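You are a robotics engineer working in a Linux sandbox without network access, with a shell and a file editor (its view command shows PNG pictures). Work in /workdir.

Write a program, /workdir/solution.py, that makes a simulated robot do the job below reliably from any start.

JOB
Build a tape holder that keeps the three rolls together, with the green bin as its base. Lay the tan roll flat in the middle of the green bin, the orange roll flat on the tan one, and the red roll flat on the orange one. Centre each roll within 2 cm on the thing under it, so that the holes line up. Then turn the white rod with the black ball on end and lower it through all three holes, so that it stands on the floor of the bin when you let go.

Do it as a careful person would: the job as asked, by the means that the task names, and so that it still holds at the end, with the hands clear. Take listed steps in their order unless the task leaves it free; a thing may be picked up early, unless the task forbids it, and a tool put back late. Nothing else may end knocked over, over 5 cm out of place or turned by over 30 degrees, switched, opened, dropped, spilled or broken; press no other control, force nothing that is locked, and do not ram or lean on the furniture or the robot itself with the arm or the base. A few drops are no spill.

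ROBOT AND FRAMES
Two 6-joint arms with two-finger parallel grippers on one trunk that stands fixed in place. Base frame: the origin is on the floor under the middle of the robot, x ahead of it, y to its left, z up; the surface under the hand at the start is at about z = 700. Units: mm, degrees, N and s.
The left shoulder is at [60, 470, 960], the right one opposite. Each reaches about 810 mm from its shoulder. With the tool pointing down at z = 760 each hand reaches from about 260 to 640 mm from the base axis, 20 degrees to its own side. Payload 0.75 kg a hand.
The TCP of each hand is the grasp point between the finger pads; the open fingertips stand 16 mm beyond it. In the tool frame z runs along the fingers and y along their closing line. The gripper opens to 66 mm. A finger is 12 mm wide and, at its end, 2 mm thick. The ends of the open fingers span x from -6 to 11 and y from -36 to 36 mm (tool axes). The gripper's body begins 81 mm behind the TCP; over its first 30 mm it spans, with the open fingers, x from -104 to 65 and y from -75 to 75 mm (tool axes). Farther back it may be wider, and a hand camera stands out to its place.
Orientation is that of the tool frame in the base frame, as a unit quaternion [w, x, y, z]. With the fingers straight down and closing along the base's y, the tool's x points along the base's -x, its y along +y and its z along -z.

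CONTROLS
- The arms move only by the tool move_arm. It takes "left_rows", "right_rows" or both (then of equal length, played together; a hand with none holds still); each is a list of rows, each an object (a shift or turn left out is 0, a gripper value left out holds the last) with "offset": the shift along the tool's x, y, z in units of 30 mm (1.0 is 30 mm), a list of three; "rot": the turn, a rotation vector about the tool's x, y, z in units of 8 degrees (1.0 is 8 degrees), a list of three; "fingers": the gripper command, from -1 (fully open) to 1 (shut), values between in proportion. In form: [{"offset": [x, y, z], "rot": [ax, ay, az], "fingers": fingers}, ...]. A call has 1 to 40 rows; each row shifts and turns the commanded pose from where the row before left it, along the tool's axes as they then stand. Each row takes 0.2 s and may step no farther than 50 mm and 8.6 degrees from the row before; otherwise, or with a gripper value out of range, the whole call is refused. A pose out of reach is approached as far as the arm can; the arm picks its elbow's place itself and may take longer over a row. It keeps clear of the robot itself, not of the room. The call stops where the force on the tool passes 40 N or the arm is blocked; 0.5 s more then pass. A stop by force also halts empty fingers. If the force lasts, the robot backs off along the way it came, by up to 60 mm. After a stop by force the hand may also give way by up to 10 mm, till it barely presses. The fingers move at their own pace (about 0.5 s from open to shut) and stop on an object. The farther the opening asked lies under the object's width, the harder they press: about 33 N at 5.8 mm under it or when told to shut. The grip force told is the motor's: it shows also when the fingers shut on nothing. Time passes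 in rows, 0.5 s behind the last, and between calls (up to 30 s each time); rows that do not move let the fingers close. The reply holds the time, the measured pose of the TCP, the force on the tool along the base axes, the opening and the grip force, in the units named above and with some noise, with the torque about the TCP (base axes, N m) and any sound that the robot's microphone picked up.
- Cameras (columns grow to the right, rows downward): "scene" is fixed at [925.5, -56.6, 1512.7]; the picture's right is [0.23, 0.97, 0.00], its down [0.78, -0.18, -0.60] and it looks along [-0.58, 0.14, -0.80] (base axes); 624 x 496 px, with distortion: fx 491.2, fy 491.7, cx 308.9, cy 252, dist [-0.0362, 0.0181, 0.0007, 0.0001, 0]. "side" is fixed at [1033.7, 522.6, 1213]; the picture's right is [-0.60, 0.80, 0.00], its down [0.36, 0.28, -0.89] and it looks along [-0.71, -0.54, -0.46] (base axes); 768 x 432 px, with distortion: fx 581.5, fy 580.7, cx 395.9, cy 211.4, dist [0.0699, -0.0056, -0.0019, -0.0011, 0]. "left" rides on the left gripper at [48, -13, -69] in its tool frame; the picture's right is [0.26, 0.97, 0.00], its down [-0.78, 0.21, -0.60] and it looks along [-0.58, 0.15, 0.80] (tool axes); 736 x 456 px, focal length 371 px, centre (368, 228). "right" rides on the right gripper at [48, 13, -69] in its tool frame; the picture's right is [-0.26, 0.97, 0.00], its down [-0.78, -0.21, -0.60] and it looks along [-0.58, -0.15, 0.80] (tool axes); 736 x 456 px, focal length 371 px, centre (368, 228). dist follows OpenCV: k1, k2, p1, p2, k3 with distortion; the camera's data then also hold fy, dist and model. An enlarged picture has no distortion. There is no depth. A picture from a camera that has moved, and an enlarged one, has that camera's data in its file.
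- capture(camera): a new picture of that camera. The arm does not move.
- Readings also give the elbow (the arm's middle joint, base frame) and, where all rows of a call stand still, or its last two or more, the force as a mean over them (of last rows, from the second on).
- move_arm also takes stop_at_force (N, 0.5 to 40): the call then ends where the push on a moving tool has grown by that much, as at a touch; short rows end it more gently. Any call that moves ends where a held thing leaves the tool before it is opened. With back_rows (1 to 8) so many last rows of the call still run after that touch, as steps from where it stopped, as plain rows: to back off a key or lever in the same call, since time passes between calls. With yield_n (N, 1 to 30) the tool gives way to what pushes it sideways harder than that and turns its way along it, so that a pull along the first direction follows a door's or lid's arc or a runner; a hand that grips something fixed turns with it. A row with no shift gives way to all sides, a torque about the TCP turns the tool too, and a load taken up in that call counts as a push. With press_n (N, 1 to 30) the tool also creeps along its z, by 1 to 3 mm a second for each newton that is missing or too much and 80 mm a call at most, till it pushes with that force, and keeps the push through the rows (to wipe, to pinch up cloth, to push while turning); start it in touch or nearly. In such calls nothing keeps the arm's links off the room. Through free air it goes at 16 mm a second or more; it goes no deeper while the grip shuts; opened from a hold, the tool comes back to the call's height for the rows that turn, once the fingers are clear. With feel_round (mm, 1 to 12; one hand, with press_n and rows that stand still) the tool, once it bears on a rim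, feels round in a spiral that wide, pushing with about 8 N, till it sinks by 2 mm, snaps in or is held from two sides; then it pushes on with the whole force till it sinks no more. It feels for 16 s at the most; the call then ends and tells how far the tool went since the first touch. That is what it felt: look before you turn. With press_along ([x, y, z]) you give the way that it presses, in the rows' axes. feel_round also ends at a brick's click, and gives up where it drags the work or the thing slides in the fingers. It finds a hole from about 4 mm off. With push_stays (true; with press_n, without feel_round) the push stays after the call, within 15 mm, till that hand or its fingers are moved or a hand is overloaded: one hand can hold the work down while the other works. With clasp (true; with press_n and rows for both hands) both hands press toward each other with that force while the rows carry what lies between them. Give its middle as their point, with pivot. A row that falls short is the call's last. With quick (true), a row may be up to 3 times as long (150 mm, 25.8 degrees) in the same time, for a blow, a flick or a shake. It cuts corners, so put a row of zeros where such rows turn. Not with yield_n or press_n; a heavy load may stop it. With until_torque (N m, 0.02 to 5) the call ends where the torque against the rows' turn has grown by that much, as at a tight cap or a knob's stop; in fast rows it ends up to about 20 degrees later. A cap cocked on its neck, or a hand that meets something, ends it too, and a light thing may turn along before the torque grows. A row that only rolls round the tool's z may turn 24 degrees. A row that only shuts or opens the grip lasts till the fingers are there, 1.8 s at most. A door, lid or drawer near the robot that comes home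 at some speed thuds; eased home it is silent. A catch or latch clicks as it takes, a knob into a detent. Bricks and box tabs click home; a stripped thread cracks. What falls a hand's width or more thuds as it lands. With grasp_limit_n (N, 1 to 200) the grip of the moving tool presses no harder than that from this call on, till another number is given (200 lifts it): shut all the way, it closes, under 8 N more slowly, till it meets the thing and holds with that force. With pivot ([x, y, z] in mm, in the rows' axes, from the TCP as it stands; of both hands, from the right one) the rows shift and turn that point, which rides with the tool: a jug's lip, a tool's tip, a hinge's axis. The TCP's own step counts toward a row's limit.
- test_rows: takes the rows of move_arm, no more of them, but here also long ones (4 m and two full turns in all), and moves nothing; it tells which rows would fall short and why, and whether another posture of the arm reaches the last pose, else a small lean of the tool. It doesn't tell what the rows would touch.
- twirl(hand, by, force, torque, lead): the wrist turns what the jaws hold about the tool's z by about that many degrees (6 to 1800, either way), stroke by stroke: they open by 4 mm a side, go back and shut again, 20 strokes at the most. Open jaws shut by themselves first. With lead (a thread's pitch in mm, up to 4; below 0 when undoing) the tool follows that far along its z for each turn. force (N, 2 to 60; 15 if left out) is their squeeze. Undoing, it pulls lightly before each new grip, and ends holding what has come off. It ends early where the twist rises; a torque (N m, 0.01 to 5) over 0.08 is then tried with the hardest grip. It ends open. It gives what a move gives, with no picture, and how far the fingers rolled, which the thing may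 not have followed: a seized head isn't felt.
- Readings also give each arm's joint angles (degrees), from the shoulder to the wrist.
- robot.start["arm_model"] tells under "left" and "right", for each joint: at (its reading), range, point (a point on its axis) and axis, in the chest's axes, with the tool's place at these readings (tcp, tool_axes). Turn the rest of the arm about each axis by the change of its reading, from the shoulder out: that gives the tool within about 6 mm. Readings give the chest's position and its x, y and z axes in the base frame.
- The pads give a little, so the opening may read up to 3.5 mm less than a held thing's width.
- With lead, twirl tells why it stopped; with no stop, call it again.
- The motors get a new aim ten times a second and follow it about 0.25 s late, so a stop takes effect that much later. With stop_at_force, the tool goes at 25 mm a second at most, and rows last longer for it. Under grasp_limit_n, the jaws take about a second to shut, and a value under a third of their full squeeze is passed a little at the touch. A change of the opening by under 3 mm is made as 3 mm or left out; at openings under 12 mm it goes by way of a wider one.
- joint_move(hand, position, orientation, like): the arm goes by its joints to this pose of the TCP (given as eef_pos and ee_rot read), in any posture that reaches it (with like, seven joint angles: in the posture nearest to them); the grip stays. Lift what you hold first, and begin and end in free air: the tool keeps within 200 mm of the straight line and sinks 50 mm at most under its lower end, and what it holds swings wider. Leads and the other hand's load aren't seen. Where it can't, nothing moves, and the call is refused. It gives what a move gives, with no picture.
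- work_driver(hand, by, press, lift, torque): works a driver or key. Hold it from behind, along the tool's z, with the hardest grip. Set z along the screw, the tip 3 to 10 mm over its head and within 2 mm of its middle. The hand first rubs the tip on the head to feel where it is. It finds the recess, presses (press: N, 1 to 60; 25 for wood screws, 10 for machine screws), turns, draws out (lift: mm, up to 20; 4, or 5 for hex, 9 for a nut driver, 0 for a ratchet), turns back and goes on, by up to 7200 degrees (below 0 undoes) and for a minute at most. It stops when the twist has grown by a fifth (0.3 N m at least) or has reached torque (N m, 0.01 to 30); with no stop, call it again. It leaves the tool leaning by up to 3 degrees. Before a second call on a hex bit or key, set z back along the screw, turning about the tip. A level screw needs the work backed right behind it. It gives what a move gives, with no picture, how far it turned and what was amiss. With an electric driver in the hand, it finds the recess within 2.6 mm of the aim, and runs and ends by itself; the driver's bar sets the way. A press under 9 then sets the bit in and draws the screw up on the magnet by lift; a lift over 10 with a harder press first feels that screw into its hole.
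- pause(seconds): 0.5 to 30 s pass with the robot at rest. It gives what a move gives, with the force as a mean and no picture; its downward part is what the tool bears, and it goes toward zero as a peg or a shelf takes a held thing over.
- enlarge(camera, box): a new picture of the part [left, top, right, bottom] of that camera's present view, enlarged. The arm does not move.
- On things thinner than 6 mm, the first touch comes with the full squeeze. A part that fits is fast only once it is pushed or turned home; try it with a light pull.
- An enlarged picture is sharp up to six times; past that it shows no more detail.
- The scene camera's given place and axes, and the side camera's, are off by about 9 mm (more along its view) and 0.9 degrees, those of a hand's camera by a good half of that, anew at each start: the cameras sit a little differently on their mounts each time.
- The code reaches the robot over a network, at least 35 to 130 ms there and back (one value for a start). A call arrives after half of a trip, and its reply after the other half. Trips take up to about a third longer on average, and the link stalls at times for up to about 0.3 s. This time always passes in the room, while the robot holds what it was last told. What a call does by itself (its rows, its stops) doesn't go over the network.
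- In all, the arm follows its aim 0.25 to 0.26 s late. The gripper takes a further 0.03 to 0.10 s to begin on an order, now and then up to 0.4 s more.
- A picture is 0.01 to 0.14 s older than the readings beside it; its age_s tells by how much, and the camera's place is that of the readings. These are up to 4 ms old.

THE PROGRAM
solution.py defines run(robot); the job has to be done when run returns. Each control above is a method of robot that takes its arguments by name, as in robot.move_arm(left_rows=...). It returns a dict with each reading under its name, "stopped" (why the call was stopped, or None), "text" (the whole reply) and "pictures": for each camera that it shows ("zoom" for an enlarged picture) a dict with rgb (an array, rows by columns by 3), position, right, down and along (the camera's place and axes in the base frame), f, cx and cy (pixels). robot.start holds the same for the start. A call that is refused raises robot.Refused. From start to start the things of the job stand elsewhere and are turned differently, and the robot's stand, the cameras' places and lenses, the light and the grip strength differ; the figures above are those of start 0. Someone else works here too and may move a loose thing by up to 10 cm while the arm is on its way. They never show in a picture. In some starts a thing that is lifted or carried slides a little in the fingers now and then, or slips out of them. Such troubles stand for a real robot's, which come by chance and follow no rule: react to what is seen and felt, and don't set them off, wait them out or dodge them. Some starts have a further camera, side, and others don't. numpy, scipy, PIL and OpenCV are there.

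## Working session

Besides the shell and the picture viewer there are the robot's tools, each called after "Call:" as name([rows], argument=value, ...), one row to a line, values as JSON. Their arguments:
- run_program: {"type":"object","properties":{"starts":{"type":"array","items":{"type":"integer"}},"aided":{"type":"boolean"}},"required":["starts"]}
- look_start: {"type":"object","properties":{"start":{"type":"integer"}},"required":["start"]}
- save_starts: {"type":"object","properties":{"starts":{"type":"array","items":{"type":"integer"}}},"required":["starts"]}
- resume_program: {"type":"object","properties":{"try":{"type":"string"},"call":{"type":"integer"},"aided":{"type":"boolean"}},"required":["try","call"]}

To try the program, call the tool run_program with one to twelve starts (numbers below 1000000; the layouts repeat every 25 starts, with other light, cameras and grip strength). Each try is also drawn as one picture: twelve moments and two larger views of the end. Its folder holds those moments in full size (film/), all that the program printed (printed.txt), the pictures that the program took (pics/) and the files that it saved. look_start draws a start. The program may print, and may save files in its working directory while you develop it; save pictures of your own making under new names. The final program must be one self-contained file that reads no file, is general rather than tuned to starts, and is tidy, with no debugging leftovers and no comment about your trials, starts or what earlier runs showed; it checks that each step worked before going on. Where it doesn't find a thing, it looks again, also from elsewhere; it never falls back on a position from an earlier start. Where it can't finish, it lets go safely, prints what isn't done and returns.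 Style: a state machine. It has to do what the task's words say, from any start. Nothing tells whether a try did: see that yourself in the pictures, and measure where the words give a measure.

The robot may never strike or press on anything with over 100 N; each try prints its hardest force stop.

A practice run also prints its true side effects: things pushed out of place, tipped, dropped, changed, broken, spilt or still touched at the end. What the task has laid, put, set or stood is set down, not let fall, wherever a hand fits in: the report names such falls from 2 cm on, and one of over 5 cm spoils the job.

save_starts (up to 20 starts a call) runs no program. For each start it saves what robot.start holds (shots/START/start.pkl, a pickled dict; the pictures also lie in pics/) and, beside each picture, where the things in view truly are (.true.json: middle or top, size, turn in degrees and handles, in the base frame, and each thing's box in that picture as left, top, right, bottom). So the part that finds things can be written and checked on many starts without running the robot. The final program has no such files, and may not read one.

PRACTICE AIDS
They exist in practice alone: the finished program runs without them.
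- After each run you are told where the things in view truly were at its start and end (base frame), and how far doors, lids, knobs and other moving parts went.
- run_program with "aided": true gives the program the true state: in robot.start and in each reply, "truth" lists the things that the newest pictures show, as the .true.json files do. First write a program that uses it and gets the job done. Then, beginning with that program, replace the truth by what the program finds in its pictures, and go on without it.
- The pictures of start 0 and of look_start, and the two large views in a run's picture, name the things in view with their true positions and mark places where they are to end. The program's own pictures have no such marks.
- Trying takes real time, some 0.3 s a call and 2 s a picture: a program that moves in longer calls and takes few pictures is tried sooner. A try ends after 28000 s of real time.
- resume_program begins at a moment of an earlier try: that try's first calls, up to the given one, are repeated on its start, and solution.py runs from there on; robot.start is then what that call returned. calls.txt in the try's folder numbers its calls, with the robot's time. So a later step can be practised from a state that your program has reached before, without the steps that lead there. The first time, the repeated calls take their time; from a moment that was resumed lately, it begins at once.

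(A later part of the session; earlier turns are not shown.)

```bash
cd /workdir && cat dev/exp_lean.py && cat runs/010_start0/printed.txt | head -120 && cat runs/009_start0/printed.txt
```

```text
def run(robot):
    rec=_Rec(robot);job=Job(rec);job.survey();job.plan();
    while job.approach() is State.PLAN: job.plan()
    W=job.world;m=job.move;a=m.arm;t=m.thing
    g=np.array(rec.truth[t.name]['centre'])-t.position;g[2]=0
    def truth():
        T=rec.truth[t.name];return np.array(T['centre'])-g,T['yaw'],T['tilt']
    home=truth()[0]
    y0=bearing(m.pick[:3,3]-t.position)
    for lean,depth in ((0,17),(0,10),(10,17),(10,10),(20,17),(20,10),(20,4),(30,10),(30,4),(30,0)):
        out=f'lean {lean} depth {depth}:'
        for ph in (0,4,8,12,18,-12,-8,-4):
            c,yaw,tilt=truth()
            b=y0+wrap(yaw+18+ph-y0,36)
            best=None
            for side in (90,-90):
              for sg in (1,-1):
                P=pose([c[0],c[1],724],about_z(b))@pose([44.6,0,24-depth],about_z(side)@DOWN@about_y(sg*lean))@pose(-PAD)
                e=a.ease(P)-abs(a.coordinates(P)[3]-a.coordinates(a.tool)[3])*.3
                if best is None or e>best[0]: best=e,P
            P=best[1]
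            try:
                a.grip(40);a.go(P,step=12);a.settle(P,1.5);a.grip(0);w=a.width
                c2,yaw2,tilt2=truth()
                out+=f'\n   ph{ph:3d} w{w:.1f} moved{np.linalg.norm(c2-c):.0f} turned{wrap(yaw2-yaw):.0f} tilt{tilt2} ph2 {wrap(bearing(a.tool[:3,1])-yaw2-18,36):.0f}'
                if ph in(0,8,18):
                    T0=a.tool;a.go(raised(T0,30),step=12);w1=a.width;t1=truth()[2]
                    a.go(moved(T0,[25,-25,30]),moved(T0,[-25,25,30]),raised(T0,30));a.read(rec.pause(seconds=6))
                    out+=f' | lifted w{w1:.1f} tilt{t1} later w{a.width:.1f} tilt{truth()[2]}'
                    a.go(moved(T0,(home-c2)*[1,1,0]+[0,0,8]),moved(T0,(home-c2)*[1,1,0]-[0,0,1]),step=8);a.grip(40)
            except Trouble as e: out+=f' TROUBLE {e}'
        print(out)
lean 0 depth 17:
   ph  0 w15.7 moved2 turned0 tilt1 ph2 0 | lifted w15.7 tilt1 later w15.7 tilt1
   ph  4 w15.7 moved2 turned3 tilt0 ph2 1
   ph  8 w16.2 moved2 turned4 tilt1 ph2 3 | lifted w16.2 tilt1 later w16.2 tilt1
   ph 12 w17.8 moved3 turned3 tilt0 ph2 9
   ph 18 w18.9 moved0 turned-1 tilt0 ph2 -17 | lifted w18.6 tilt0 later w18.6 tilt0
   ph-12 w18.6 moved1 turned0 tilt1 ph2 -12
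   ph -8 w17.3 moved1 turned0 tilt1 ph2 -8
   ph -4 w16.2 moved1 turned0 tilt0 ph2 -4
   stopped: time: 124.0 left_eef_pos: [446.3, 308.8, 769.4] left_ee_rot: stopped in row 4 (left hand): the held thing left the tool; the commanded pose is now the measured one
lean 0 depth 10:
   ph  0 w15.7 moved0 turned0 tilt0 ph2 0 | lifted w15.7 tilt1 later w15.7 tilt1
   ph  4 w15.7 moved2 turned3 tilt0 ph2 1
   ph  8 w15.7 moved6 turned9 tilt1 ph2 -1 TROUBLE the left arm was stopped in row 4 (left hand): the held thing left the tool; the commanded pose is now the measured one
   ph 12 w18.1 moved1 turned1 tilt0 ph2 11
   ph 18 w18.6 moved1 turned1 tilt0 ph2 17 | lifted w18.6 tilt0 later w18.4 tilt0
   ph-12 w18.4 moved1 turned0 tilt0 ph2 -12
   ph -8 w17.0 moved3 turned-1 tilt0 ph2 -6
   ph -4 w16.2 moved1 turned-1 tilt1 ph2 -3
lean 10 depth 17:
   ph  0 w15.9 moved3 turned2 tilt1 ph2 -2 | lifted w15.9 tilt1 later w15.9 tilt1
   ph  4 w16.2 moved3 turned2 tilt2 ph2 2
   ph  8 w17.3 moved3 turned3 tilt1 ph2 5 | lifted w17.3 tilt1 later w17.3 tilt1
   ph 12 w18.9 moved1 turned0 tilt0 ph2 12
   ph 18 w19.4 moved1 turned2 tilt1 ph2 16 | lifted w19.4 tilt1 later w19.4 tilt1
   ph-12 w18.9 moved2 turned1 tilt1 ph2 -13
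   ph -8 w18.6 moved2 turned3 tilt2 ph2 -11
   ph -4 w17.0 moved4 turned3 tilt1 ph2 -7
   stopped: time: 280.6 left_eef_pos: [441.4, 314.6, 769.0] left_ee_rot: stopped in row 4 (left hand): the held thing left the tool; the commanded pose is now the measured one
lean 10 depth 10:
   ph  0 w15.7 moved2 turned0 tilt0 ph2 -0 | lifted w15.7 tilt0 later w15.7 tilt1
   ph  4 w15.9 moved1 turned2 tilt0 ph2 2
   ph  8 w17.8 moved0 turned0 tilt0 ph2 8 | lifted w17.8 tilt0 later w17.8 tilt1
   ph 12 w18.6 moved0 turned-1 tilt0 ph2 13
   ph 18 w19.2 moved1 turned0 tilt0 ph2 18 TROUBLE the left arm was stopped in row 4 (left hand): the held thing left the tool; the commanded pose is now the measured one
   ph-12 w18.4 moved1 turned-1 tilt0 ph2 -11
   ph -8 w17.6 moved1 turned0 tilt0 ph2 -8
   ph -4 w16.7 moved1 turned2 tilt0 ph2 -6
lean 20 depth 17:
   ph  0 w17.6 moved5 turned4 tilt2 ph2 -4 | lifted w17.6 tilt2 later w17.6 tilt2
   ph  4 w18.6 moved5 turned5 tilt0 ph2 -1
   ph  8 w20.0 moved5 turned4 tilt1 ph2 4 | lifted w18.4 tilt11 later w18.4 tilt11
   ph 12 w20.8 moved5 turned4 tilt1 ph2 8
   ph 18 w21.1 moved4 turned3 tilt0 ph2 15 | lifted w20.2 tilt4 later w20.0 tilt3
   ph-12 w19.7 moved4 turned2 tilt1 ph2 -14
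   ph -8 w18.6 moved5 turned3 tilt2 ph2 -11
   ph -4 w17.3 moved6 turned4 tilt2 ph2 -7
   stopped: time: 414.8 left_eef_pos: [441.4, 311.5, 768.8] left_ee_rot: stopped in row 4 (left hand): the held thing left the tool; the commanded pose is now the measured one
lean 20 depth 10:
   ph  0 w16.2 moved3 turned5 tilt1 ph2 -4 | lifted w16.2 tilt1 later w16.2 tilt2
   ph  4 w17.3 moved1 turned2 tilt0 ph2 2
   ph  8 w18.9 moved1 turned-1 tilt0 ph2 9 | lifted w18.9 tilt0 later w18.9 tilt1
   ph 12 w19.7 moved2 turned-1 tilt0 ph2 13
   ph 18 w20.0 moved0 turned-1 tilt0 ph2 -17 TROUBLE the left arm was stopped in row 4 (left hand): the held thing left the tool; the commanded pose is now the measured one
   ph-12 w19.2 moved1 turned0 tilt0 ph2 -12
   ph -8 w18.1 moved2 turned2 tilt0 ph2 -10
   ph -4 w17.0 moved4 turned3 tilt1 ph2 -7
lean 20 depth 4:
   ph  0 w15.7 moved1 turned0 tilt0 ph2 0 | lifted w15.7 tilt0 later w15.7 tilt0
   ph  4 w16.7 moved2 turned0 tilt0 ph2 4
   ph  8 w18.4 moved1 turned-3 tilt0 ph2 11 | lifted w17.3 tilt3 later w17.3 tilt3
   ph 12 w19.2 moved3 turned-2 tilt0 ph2 14
   ph 18 w19.7 moved1 turned-1 tilt0 ph2 -17 | lifted w19.7 tilt0 later w19.7 tilt0
   ph-12 w18.4 moved1 turned-2 tilt0 ph2 -10
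   ph -8 w17.0 moved3 turned-2 tilt0 ph2 -6
   ph -4 w16.2 moved2 turned0 tilt0 ph2 -4
   stopped: time: 509.0 left_eef_pos: [453.9, 314.4, 768.6] left_ee_rot: stopped in row 4 (left hand): the held thing left the tool; the commanded pose is now the measured one
lean 30 depth 10:
   ph  0 w18.1 moved4 turned5 tilt2 ph2 -5 TROUBLE the left arm was stopped in row 4 (left hand): the held thing left the tool; the commanded pose is now the measured one
   ph  4 w19.2 moved4 turned4 tilt0 ph2 0
   ph  8 w19.4 moved6 turned3 tilt1 ph2 5 | lifted w18.4 tilt9 later w18.4 tilt8
   ph 12 w21.1 moved3 turned4 tilt0 ph2 8
   ph 18 w20.8 moved2 turned0 tilt1 ph2 18 | lifted w20.5 tilt1 later w19.7 tilt4
   ph-12 w20.0 moved3 turned2 tilt0 ph2 -14
   ph -8 w18.9 moved4 turned4 tilt0 ph2 -12
   ph -4 w18.4 moved5 turned4 tilt1 ph2 -8
lean 30 depth 4:
   ph  0 w16.7 moved1 turned1 tilt0 ph2 -1 | lifted w16.7 tilt0 later w16.5 tilt0
   ph  4 w18.1 moved0 turned1 tilt0 ph2 3
   ph  8 w19.2 moved2 turned-2 tilt0 ph2 10 | lifted w18.9 tilt2 later w18.9 tilt2
   ph 12 w20.0 moved2 turned-3 tilt0 ph2 15
   ph 18 w20.2 moved1 turned-1 tilt0 ph2 -17 | lifted w20.2 tilt0 later w20.2 tilt0
   ph-12 w18.9 moved2 turned0 tilt0 ph2 -11
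   ph -8 w18.1 moved2 turned1 tilt0 ph2 -10
   ph -4 w17.0 moved4 turned3 tilt1 ph2 -7
lean 30 depth 0:
   ph  0 w16.2 moved3 turned-3 tilt0 ph2 3 | lifted w16.2 tilt0 later w16.2 tilt1
   ph  4 w16.7 moved1 turned0 tilt0 ph2 4
   ph  8 w18.6 moved3 turned-4 tilt0 ph2 12 | lifted w18.6 tilt0 later w18.6 tilt0
   ph 12 w19.4 moved5 turned-5 tilt0 ph2 17
   ph 18 w19.4 moved4 turned-4 tilt1 ph2 -14 | lifted w19.4 tilt1 later w19.7 tilt0
   ph-12 w17.6 moved4 turned-4 tilt0 ph2 -8
   ph -8 w16.5 moved2 turned-4 tilt0 ph2 -4
   ph -4 w15.9 moved3 turned-1 tilt0 ph2 -3
[  4] survey  ->PLAN     gauge[-3.6  4.8] green[0. 0. 0.] tan[-1.1 -0.9  0. ] orange[ 0.6 -0.3 -0. ] red[0.2 0.6 0. ] rod[-0.8  0.5 -0. ] holder 1
[  4] plan    ->APPROACH tan roll left  pick[417.  50.   0. -10.] drop[581.  48.   0. -10.]
[ 10] approach->GRASP    w44.0 tool[441.1 315.8 774.7] off[-1.3 -0.3  0.9  3.5 -2.  -0.4] rem[-0.1 -0.1 -0. ] true[399.0, 306.0, 724.0] tilt0 est-true[-1.  -0.4  0. ] tilt0.0
      probe w15.7 phase-0.7
[ 13] grasp   ->LIFT     w15.7 tool[443.  318.1 732.4] true[402.0, 307.0, 724.0] tilt0 est-true[-4.  -1.4  0. ] tilt0.0 phase-0.7
[ 15] lift    ->CARRY    w15.7 tool[439.5 318.3 763.6] true[398.0, 308.0, 756.0] tilt1 est-true[-0.9 -1.1 -1.1] tilt0.8 held[  4.5 -43.8   8.3] ax[-10.2  -0.5 -56.4]
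[ 18] carry   ->ALIGN    w15.7 tool[468.1  65.4 834.6] true[425.0, 72.0, 828.0] tilt7 est-true[-28.3 234.6 -73.1] tilt0.8 held[  4.5 -43.8   8.3] ax[-10.2  -0.5 -56.4]
[ 25] align   ->LOWER    w15.7 tool[467.8  64.8 810.6] true[424.0, 69.0, 804.0] tilt8 est-true[-0.2 -0.1 -0.1] tilt8.1 inbin[ 0.9  0.3 74. ] ph0.0 held[  4.6 -43.7   8.3] ax[-10.3  -0.6 -56.4]
[ 33] lower   ->RELEASE  w15.7 tool[470.9  69.9 738.9] true[427.0, 75.0, 730.0] tilt0 est-true[ 0.  -0.9  0.2] tilt0.2 inbin[ 1.  -2.8  0. ] ph1.0 held[  4.2 -44.    8.2] ax[ -9.8  -0.  -56.5]
[ 38] release ->SURVEY   w26.7 tool[471.6  69.4 795.5] true[428.0, 74.0, 730.0] tilt0 est-true[-0.7  0.5  0.3] tilt0.0 inbin[-0.3 -2.2  0. ] ph1.0
[ 41] survey  ->PLAN     gauge[-3.1 -1.1] green[0. 0. 0.] tan[-1.   0.   0.3] orange[ 0.6 -0.4 -0. ] red[0.1 0.4 0. ] rod[-1.6  0.6  0. ] holder 2
[ 41] plan    ->APPROACH orange roll left  pick[629. 140.   0.  30.] drop[497.  88.  -0.  30.]
[ 48] approach->GRASP    w43.7 tool[363.3 -79.1 776.1] off[-0.6  0.2 -0.   2.7 -2.   2. ] rem[0.2 0.  0. ] true[349.0, -123.0, 725.0] tilt0 est-true[ 0.4 -0.5  0. ] tilt0.0
[ 54] grasp   ->LIFT     w21.9 tool[363.4 -82.8 734. ] true[341.0, -120.0, 725.0] tilt0 est-true[ 8.4 -3.5  0. ] tilt0.0 phase16.3
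[ 56] lift    ->CARRY    w19.4 tool[360.1 -75.6 750. ] true[341.0, -114.0, 739.0] tilt3 est-true[ 0.3 -0.4  0. ] tilt2.2 held[-7.4 43.3  7.3] ax[ 26.5   0.4 -50.8]
[ 59] carry   ->ALIGN    w19.4 tool[399.1 105.4 830.2] true[427.0, 75.0, 824.0] tilt1 est-true[ -85.3 -189.5  -85. ] tilt2.2 held[-7.4 43.3  7.3] ax[ 26.5   0.4 -50.8]
[ 66] align   ->LOWER    w19.4 tool[398.5 107.1 818.7] true[427.0, 75.0, 808.0] tilt0 est-true[ 0.2 -0.6  1.2] tilt0.3 inbin[ 1.  -2.8 78. ] ph16.0 held[-7.4 43.3  7.4] ax[ 26.3   0.4 -50.9]
[ 75] lower   ->RELEASE  w18.9 tool[399.3 106.2 791.1] true[430.0, 74.0, 783.0] tilt5 est-true[-1.1  0.1  0.1] tilt4.3 inbin[-2.1 -2.9 53. ] ph-18.0 held[-5.4 43.5  7.1] ax[ 23.   -0.5 -52.5]
[ 80] release ->SURVEY   w37.0 tool[399.9 106.9 839.4] true[432.0, 72.0, 782.0] tilt3 est-true[-0.7  0.4 -2.7] tilt0.0 inbin[-4.7 -1.7 52. ] ph-18.0
[ 83] survey  ->PLAN     gauge[-2.9 -1.4] green[0. 0. 0.] tan[-0.8  0.   0.3] orange[-2.3 -1.2 -2.7] red[0.2 0.4 0. ] rod[-1.9  0.7  0. ] holder 3
[ 83] plan    ->APPROACH red roll right  pick[656. 153.   0.  30.] drop[632. 149.  -0.  30.]
[ 89] approach->GRASP    w44.0 tool[573.9 -70.7 775.2] off[-1.1  1.6 -3.4  2.3  3.4  0.9] rem[1.  0.8 0.1] true[617.0, -86.0, 724.0] tilt0 est-true[-0.3 -0.6  0. ] tilt0.0
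[ 95] grasp   ->LIFT     w21.9 tool[575.4 -75.  730.5] true[611.0, -94.0, 724.0] tilt0 est-true[5.9 7.2 0. ] tilt0.0 phase1.8
[ 97] lift    ->CARRY    w19.2 tool[568.6 -76.6 748. ] true[609.0, -91.0, 735.0] tilt12 est-true[ 1.3 -1.3  3.4] tilt12.5 held[-3.6 44.8  8.1] ax[ 15.3  -1.1 -55.2]
[ 97] carry   ->TROUBLE  w19.2 tool[568.6 -76.6 748. ] true[609.0, -91.0, 735.0] tilt12 est-true[ 1.3 -1.3  3.4] tilt12.5 held[-3.6 44.8  8.1] ax[ 15.3  -1.1 -55.2]
Trouble in CARRY: the red roll can't be put down as it is held
[ 99] recover ->CARRY    w19.2 tool[567.5 -76.6 788. ] true[608.0, -91.0, 774.0] tilt13 est-true[ 1.1 -1.2  3.8] tilt12.8 held[-3.9 44.6  8.6] ax[ 15.3  -0.8 -55.2]
[ 99] carry   ->TROUBLE  w19.2 tool[567.5 -76.6 788. ] true[608.0, -91.0, 774.0] tilt13 est-true[ 1.1 -1.2  3.8] tilt12.8 held[-3.9 44.6  8.6] ax[ 15.3  -0.8 -55.2]
Trouble in CARRY: the red roll can't be put down as it is held
[101] recover ->CARRY    w19.2 tool[568.5 -76.1 827.5] true[609.0, -90.0, 813.0] tilt13 est-true[ 1.  -1.7  3.8] tilt12.8 held[-3.9 44.5  9. ] ax[ 15.2  -0.5 -55.2]
[101] carry   ->TROUBLE  w19.2 tool[568.5 -76.1 827.5] true[609.0, -90.0, 813.0] tilt13 est-true[ 1.  -1.7  3.8] tilt12.8 held[-3.9 44.5  9. ] ax[ 15.2  -0.5 -55.2]
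Trouble in CARRY: the red roll can't be put down as it is held
[103] recover ->CARRY    w18.6 tool[567.7 -76.7 867.3] true[611.0, -88.0, 852.0] tilt18 est-true[-0.1 -2.5  3.2] tilt16.1 held[-2.6 45.5 11.3] ax[ 12.   -0.1 -56. ]
[103] carry   ->TROUBLE  w18.6 tool[567.7 -76.7 867.3] true[611.0, -88.0, 852.0] tilt18 est-true[-0.1 -2.5  3.2] tilt16.1 held[-2.6 45.5 11.3] ax[ 12.   -0.1 -56. ]
Trouble in CARRY: the red roll can't be put down as it is held
[105] recover ->CARRY    w18.6 tool[567.9 -76.5 906.7] true[612.0, -88.0, 891.0] tilt18 est-true[-1.1 -2.1  3.4] tilt16.5 held[-2.5 45.2 11.7] ax[ 11.4   0.6 -56.2]
[105] carry   ->TROUBLE  w18.6 tool[567.9 -76.5 906.7] true[612.0, -88.0, 891.0] tilt18 est-true[-1.1 -2.1  3.4] tilt16.5 held[-2.5 45.2 11.7] ax[ 11.4   0.6 -56.2]
Trouble in CARRY: the red roll can't be put down as it is held
[107] recover ->CARRY    w18.4 tool[567.6 -77.8 949.8] true[612.0, -88.0, 935.0] tilt18 est-true[-1.4 -3.2  2.5] tilt17.0 held[-2.4 45.1 11.8] ax[ 11.2   1.  -56.2]
[107] carry   ->TROUBLE  w18.4 tool[567.6 -77.8 949.8] true[612.0, -88.0, 935.0] tilt18 est-true[-1.4 -3.2  2.5] tilt17.0 held[-2.4 45.1 11.8] ax[ 11.2   1.  -56.2]
Trouble in CARRY: the red roll can't be put down as it is held
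[109] recover ->CARRY    w18.4 tool[567.4 -77.2 991.8] true[613.0, -87.0, 977.0] tilt18 est-true[-2.6 -3.4  2.6] tilt17.3 held[-2.3 45.  11.9] ax[ 11.1   1.1 -56.2]
[109] carry   ->TROUBLE  w18.4 tool[567.4 -77.2 991.8] true[613.0, -87.0, 977.0] tilt18 est-true[-2.6 -3.4  2.6] tilt17.3 held[-2.3 45.  11.9] ax[ 11.1   1.1 -56.2]
Trouble in CARRY: the red roll can't be put down as it is held
[111] recover ->CARRY    w18.4 tool[ 557.9  -82.7 1027.2] true[604.0, -93.0, 1011.0] tilt18 est-true[-3.1 -3.1  4.1] tilt17.4 held[-2.3 45.  11.9] ax[ 11.1   1.2 -56.2]
[111] carry   ->TROUBLE  w18.4 tool[ 557.9  -82.7 1027.2] true[604.0, -93.0, 1011.0] tilt18 est-true[-3.1 -3.1  4.1] tilt17.4 held[-2.3 45.  11.9] ax[ 11.1   1.2 -56.2]
Trouble in CARRY: the red roll can't be put down as it is held
[113] recover ->CARRY    w18.4 tool[ 545.4  -91.9 1065.9] true[591.0, -102.0, 1050.0] tilt19 est-true[-2.3 -2.9  4.2] tilt18.0 held[-2.3 45.  11.9] ax[ 11.1   1.1 -56.2]
[113] carry   ->TROUBLE  w18.4 tool[ 545.4  -91.9 1065.9] true[591.0, -102.0, 1050.0] tilt19 est-true[-2.3 -2.9  4.2] tilt18.0 held[-2.3 45.  11.9] ax[ 11.1   1.1 -56.2]
Trouble in CARRY: the red roll can't be put down as it is held
[115] recover ->CARRY    w18.4 tool[ 532.6 -100.2 1083.9] true[578.0, -110.0, 1068.0] tilt18 est-true[-2.5 -3.4  3.4] tilt17.0 held[-2.3 45.  11.9] ax[ 11.    1.2 -56.2]
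[115] carry   ->TROUBLE  w18.4 tool[ 532.6 -100.2 1083.9] true[578.0, -110.0, 1068.0] tilt18 est-true[-2.5 -3.4  3.4] tilt17.0 held[-2.3 45.  11.9] ax[ 11.    1.2 -56.2]
Trouble in CARRY: the red roll can't be put down as it is held
[117] recover ->CARRY    w18.4 tool[ 517.4 -109.6 1119.6] true[564.0, -120.0, 1103.0] tilt18 est-true[-3.5 -2.8  4.6] tilt17.6 held[-2.3 44.9 12. ] ax[ 11.1   1.2 -56.2]
[117] carry   ->TROUBLE  w18.4 tool[ 517.4 -109.6 1119.6] true[564.0, -120.0, 1103.0] tilt18 est-true[-3.5 -2.8  4.6] tilt17.6 held[-2.3 44.9 12. ] ax[ 11.1   1.2 -56.2]
Trouble in CARRY: the red roll can't be put down as it is held
[119] recover ->CARRY    w18.4 tool[ 500.9 -119.6 1142.7] true[547.0, -130.0, 1126.0] tilt18 est-true[-3.2 -2.6  4.2] tilt17.3 held[-2.2 45.  11.9] ax[ 11.    1.2 -56.2]
[119] carry   ->TROUBLE  w18.4 tool[ 500.9 -119.6 1142.7] true[547.0, -130.0, 1126.0] tilt18 est-true[-3.2 -2.6  4.2] tilt17.3 held[-2.2 45.  11.9] ax[ 11.    1.2 -56.2]
Trouble in CARRY: the red roll can't be put down as it is held
[121] recover ->CARRY    w18.4 tool[ 484.9 -130.  1173.5] true[532.0, -140.0, 1167.0] tilt20 est-true[-4.1 -3.3 -5.6] tilt17.9 held[-2.4 44.9 12. ] ax[ 11.2   1.2 -56.2]
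[121] carry   ->TROUBLE  w18.4 tool[ 484.9 -130.  1173.5] true[532.0, -140.0, 1167.0] tilt20 est-true[-4.1 -3.3 -5.6] tilt17.9 held[-2.4 44.9 12. ] ax[ 11.2   1.2 -56.2]
Trouble in CARRY: the red roll can't be put down as it is held
[123] recover ->CARRY    w18.4 tool[ 468.  -140.5 1191.6] true[516.0, -150.0, 1179.0] tilt19 est-true[-5.  -3.4  0.1] tilt17.3 held[-2.4 44.9 12.1] ax[ 11.2   1.3 -56.2]
[123] carry   ->TROUBLE  w18.4 tool[ 468.  -140.5 1191.6] true[516.0, -150.0, 1179.0] tilt19 est-true[-5.  -3.4  0.1] tilt17.3 held[-2.4 44.9 12.1] ax[ 11.2   1.3 -56.2]
Trouble in CARRY: the red roll can't be put down as it is held
[125] recover ->CARRY    w18.4 tool[ 453.8 -150.1 1206.5] true[501.0, -160.0, 1190.0] tilt18 est-true[-3.9 -1.6  5.8] tilt21.3 held[ 0.1 44.7 11. ] ax[  6.7   2.  -56.9]
[125] carry   ->TROUBLE  w18.4 tool[ 453.8 -150.1 1206.5] true[501.0, -160.0, 1190.0] tilt18 est-true[-3.9 -1.6  5.8] tilt21.3 held[ 0.1 44.7 11. ] ax[  6.7   2.  -56.9]
Trouble in CARRY: the red roll can't be put down as it is held
[127] recover ->CARRY    w17.8 tool[ 437.1 -161.4 1226.2] true[485.0, -171.0, 1211.0] tilt19 est-true[-4.9 -3.2  3.2] tilt18.9 held[-1.8 44.9 11.5] ax[  8.9   0.3 -56.6]
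[127] carry   ->TROUBLE  w17.8 tool[ 437.1 -161.4 1226.2] true[485.0, -171.0, 1211.0] tilt19 est-true[-4.9 -3.2  3.2] tilt18.9 held[-1.8 44.9 11.5] ax[  8.9   0.3 -56.6]
Trouble in CARRY: the red roll can't be put down as it is held
[129] recover ->CARRY    w17.8 tool[ 419.2 -172.6 1247. ] true[468.0, -183.0, 1231.0] tilt19 est-true[-5.8 -2.8  4.2] tilt18.9 held[-1.9 45.  11.5] ax[  9.2  -0.  -56.6]
[129] carry   ->TROUBLE  w17.8 tool[ 419.2 -172.6 1247. ] true[468.0, -183.0, 1231.0] tilt19 est-true[-5.8 -2.8  4.2] tilt18.9 held[-1.9 45.  11.5] ax[  9.2  -0.  -56.6]
Trouble in CARRY: the red roll can't be put down as it is held
Not done: red roll, rod
[129] give_up ->DONE     w17.8 tool[ 419.2 -172.6 1247. ] true[468.0, -183.0, 1231.0] tilt19 est-true[-5.8 -2.8  4.2] tilt18.9 held[-1.9 45.  11.5] ax[  9.2  -0.  -56.6]
cpu 22 s
```

```bash
cd /workdir && cat dev/common.py dev/t12.py dev/mont.py; ls shots | head -50; grep -n "left the tool" runs/010_start0/calls.txt | head; head -20 runs/010_start0/calls.txt
```

```text
import pickle,json,glob,sys,os,time
sys.path.insert(0,'/workdir/dev')
for _f in sorted(glob.glob('/workdir/src/*.py')):
    if os.environ.get('UPTO') and os.path.basename(_f)[0]>os.environ['UPTO']: break
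    exec(compile(open(_f).read(),_f,'exec'))
from mont import mont
np.set_printoptions(precision=2,suppress=True,linewidth=200)
NAMES={'tape roll':'tan','marking tape roll':'orange','warning tape roll':'red','parts bin':'bin','downrod':'rod'}
def true_things(T):
    out={}
    for t in T:
        n=NAMES.get(t['name'])
        if n is None: continue
        c=np.array(t['centre'],float);R=turn([0,0,t['yaw']])
        if n=='bin': o=Bin();o.pose=pose(c-30*UP,R)
        elif n=='rod': o=Rod();o.pose=pose(c,R)
        else: o=Roll(n,50 if n=='orange' else 48);o.pose=pose(c,R)
        o.found=True;o.t=t;out[n]=o
    return out
def draw(view,matches,scale=1):
    im=np.clip(view.rgb[:,:,::-1]*255,0,255).astype(np.uint8).copy()
    im=cv2.resize(im,None,fx=scale,fy=scale)
    for m in matches:
        if m.view is not view: continue
        loc=m.thing.edges(to_local(m.thing.pose,view.camera[:3,3])).arrays()[0]
        for p in view.project(to_world(m.thing.pose,loc)):
            if abs(p).max()<5000: cv2.circle(im,tuple(((p+.5)*scale-.5).round().astype(int)),1,(255,0,255),-1)
        e=m.errors()
        for p,q,s in zip(m.target,e,m.scale):
            cv2.circle(im,tuple(((p+.5)*scale-.5).round().astype(int)),2,(0,255,255) if abs(q)<0.6+1/s else (0,0,255),1)
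    return im
def qpose(r,h):
    q=r[h+'_ee_rot'];return pose(r[h+'_eef_pos'],Rotation.from_quat([q[1],q[2],q[3],q[0]]).as_matrix())
import sys;sys.path.insert(0,'/workdir/dev')
from t11 import *
def desc(m,merit):
    if m is None: return 'NONE'
    a=m.arm;c=a.coordinates(m.pick);w=m.way_down();d=a.coordinates(w[-1])
    return f"{a.hand} {merit:.0f} pick r{c[0]:.0f} spin{c[3]:.0f} lean{c[4]:.0f},{c[5]:.0f} ease{a.ease(m.pick):.0f} -> r{d[0]:.0f} spin{d[3]:.0f} lean{d[4]:.0f},{d[5]:.0f} ease{min(a.ease(t) for t in w):.0f} q{a.solve(w[-1])[0].round()}"
for n in map(int,sys.argv[1:]):
    r=Fake(n);W=World(r);W.refresh()
    sh=(r.T['bin'].position-W.bin.position)*[1,1,0]
    for b in(*W.things,*(v.body for v in W.views.values())): b.pose=moved(b.pose,sh)
    W.chart_table();arms=[Arm(r,h) for h in HANDS]
    for th in W.order[1:]:
        t0=time.time();P=Planner(W,arms);merit,m=P.direct(th)
        if m is None:
            merit,m=P.relay(th);print(n,th.name,'RELAY',desc(m,merit),m and m.spot[:2,3],'%.1fs'%(time.time()-t0))
            if m: th.pose=m.spot;merit,m=P.direct(th)
        print(n,th.name,desc(m,merit),'%.1fs'%(time.time()-t0))
        cells=np.linalg.norm(GRID-th.position[:2],axis=-1)<75
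        th.pose=pose(W.seat(th))
        b=((W.bare>0)|cells&(W.lookup(W.bare,np.c_[GRID.reshape(-1,2),np.zeros(GRID.size//2)]).reshape(cells.shape)>=0)).astype(np.uint8)
        b&=np.max([table_area(v) for v in W.views.values()],axis=0);W.bare=CELL*cv2.distanceTransform(b,cv2.DIST_L2,3)
import sys,cv2,numpy as np
def mont(ims,cols,out,labels=None,scale=1.0):
    ims=[cv2.resize(i,None,fx=scale,fy=scale,interpolation=cv2.INTER_AREA) if scale!=1 else i.copy() for i in ims]
    h=max(i.shape[0] for i in ims);w=max(i.shape[1] for i in ims)
    rows=(len(ims)+cols-1)//cols
    M=np.zeros((rows*h,cols*w,3),np.uint8)
    for k,i in enumerate(ims):
        if labels: cv2.putText(i,str(labels[k]),(5,18),0,0.6,(0,255,255),2)
        M[k//cols*h:k//cols*h+i.shape[0],k%cols*w:k%cols*w+i.shape[1]]=i
    cv2.imwrite(out,M)
if __name__=='__main__':
    out,cols,scale=sys.argv[1],int(sys.argv[2]),float(sys.argv[3])
    fs=sys.argv[4:]
    mont([cv2.imread(f) for f in fs],cols,out,[f.split('/')[-1][:-4] for f in fs],scale)
0
1
10
11
12
13
14
15
16
17
18
19
2
20
21
22
23
24
25
26
27
28
29
3
30
31
32
4
5
6
7
8
9
1 3.3 s move_arm
2 9.3 s move_arm
3 9.3 s capture
4 9.4 s capture
5 18.5 s move_arm
6 18.5 s capture
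7 18.6 s capture
8 19.2 s capture
9 21.6 s move_arm
10 21.7 s capture
11 22.8 s move_arm
12 24.5 s move_arm
13 25.5 s move_arm
14 26.8 s move_arm
15 29.4 s move_arm
16 35.9 s pause
17 37.6 s move_arm
18 38.4 s move_arm
19 39.1 s move_arm
20 40.3 s move_arm
```

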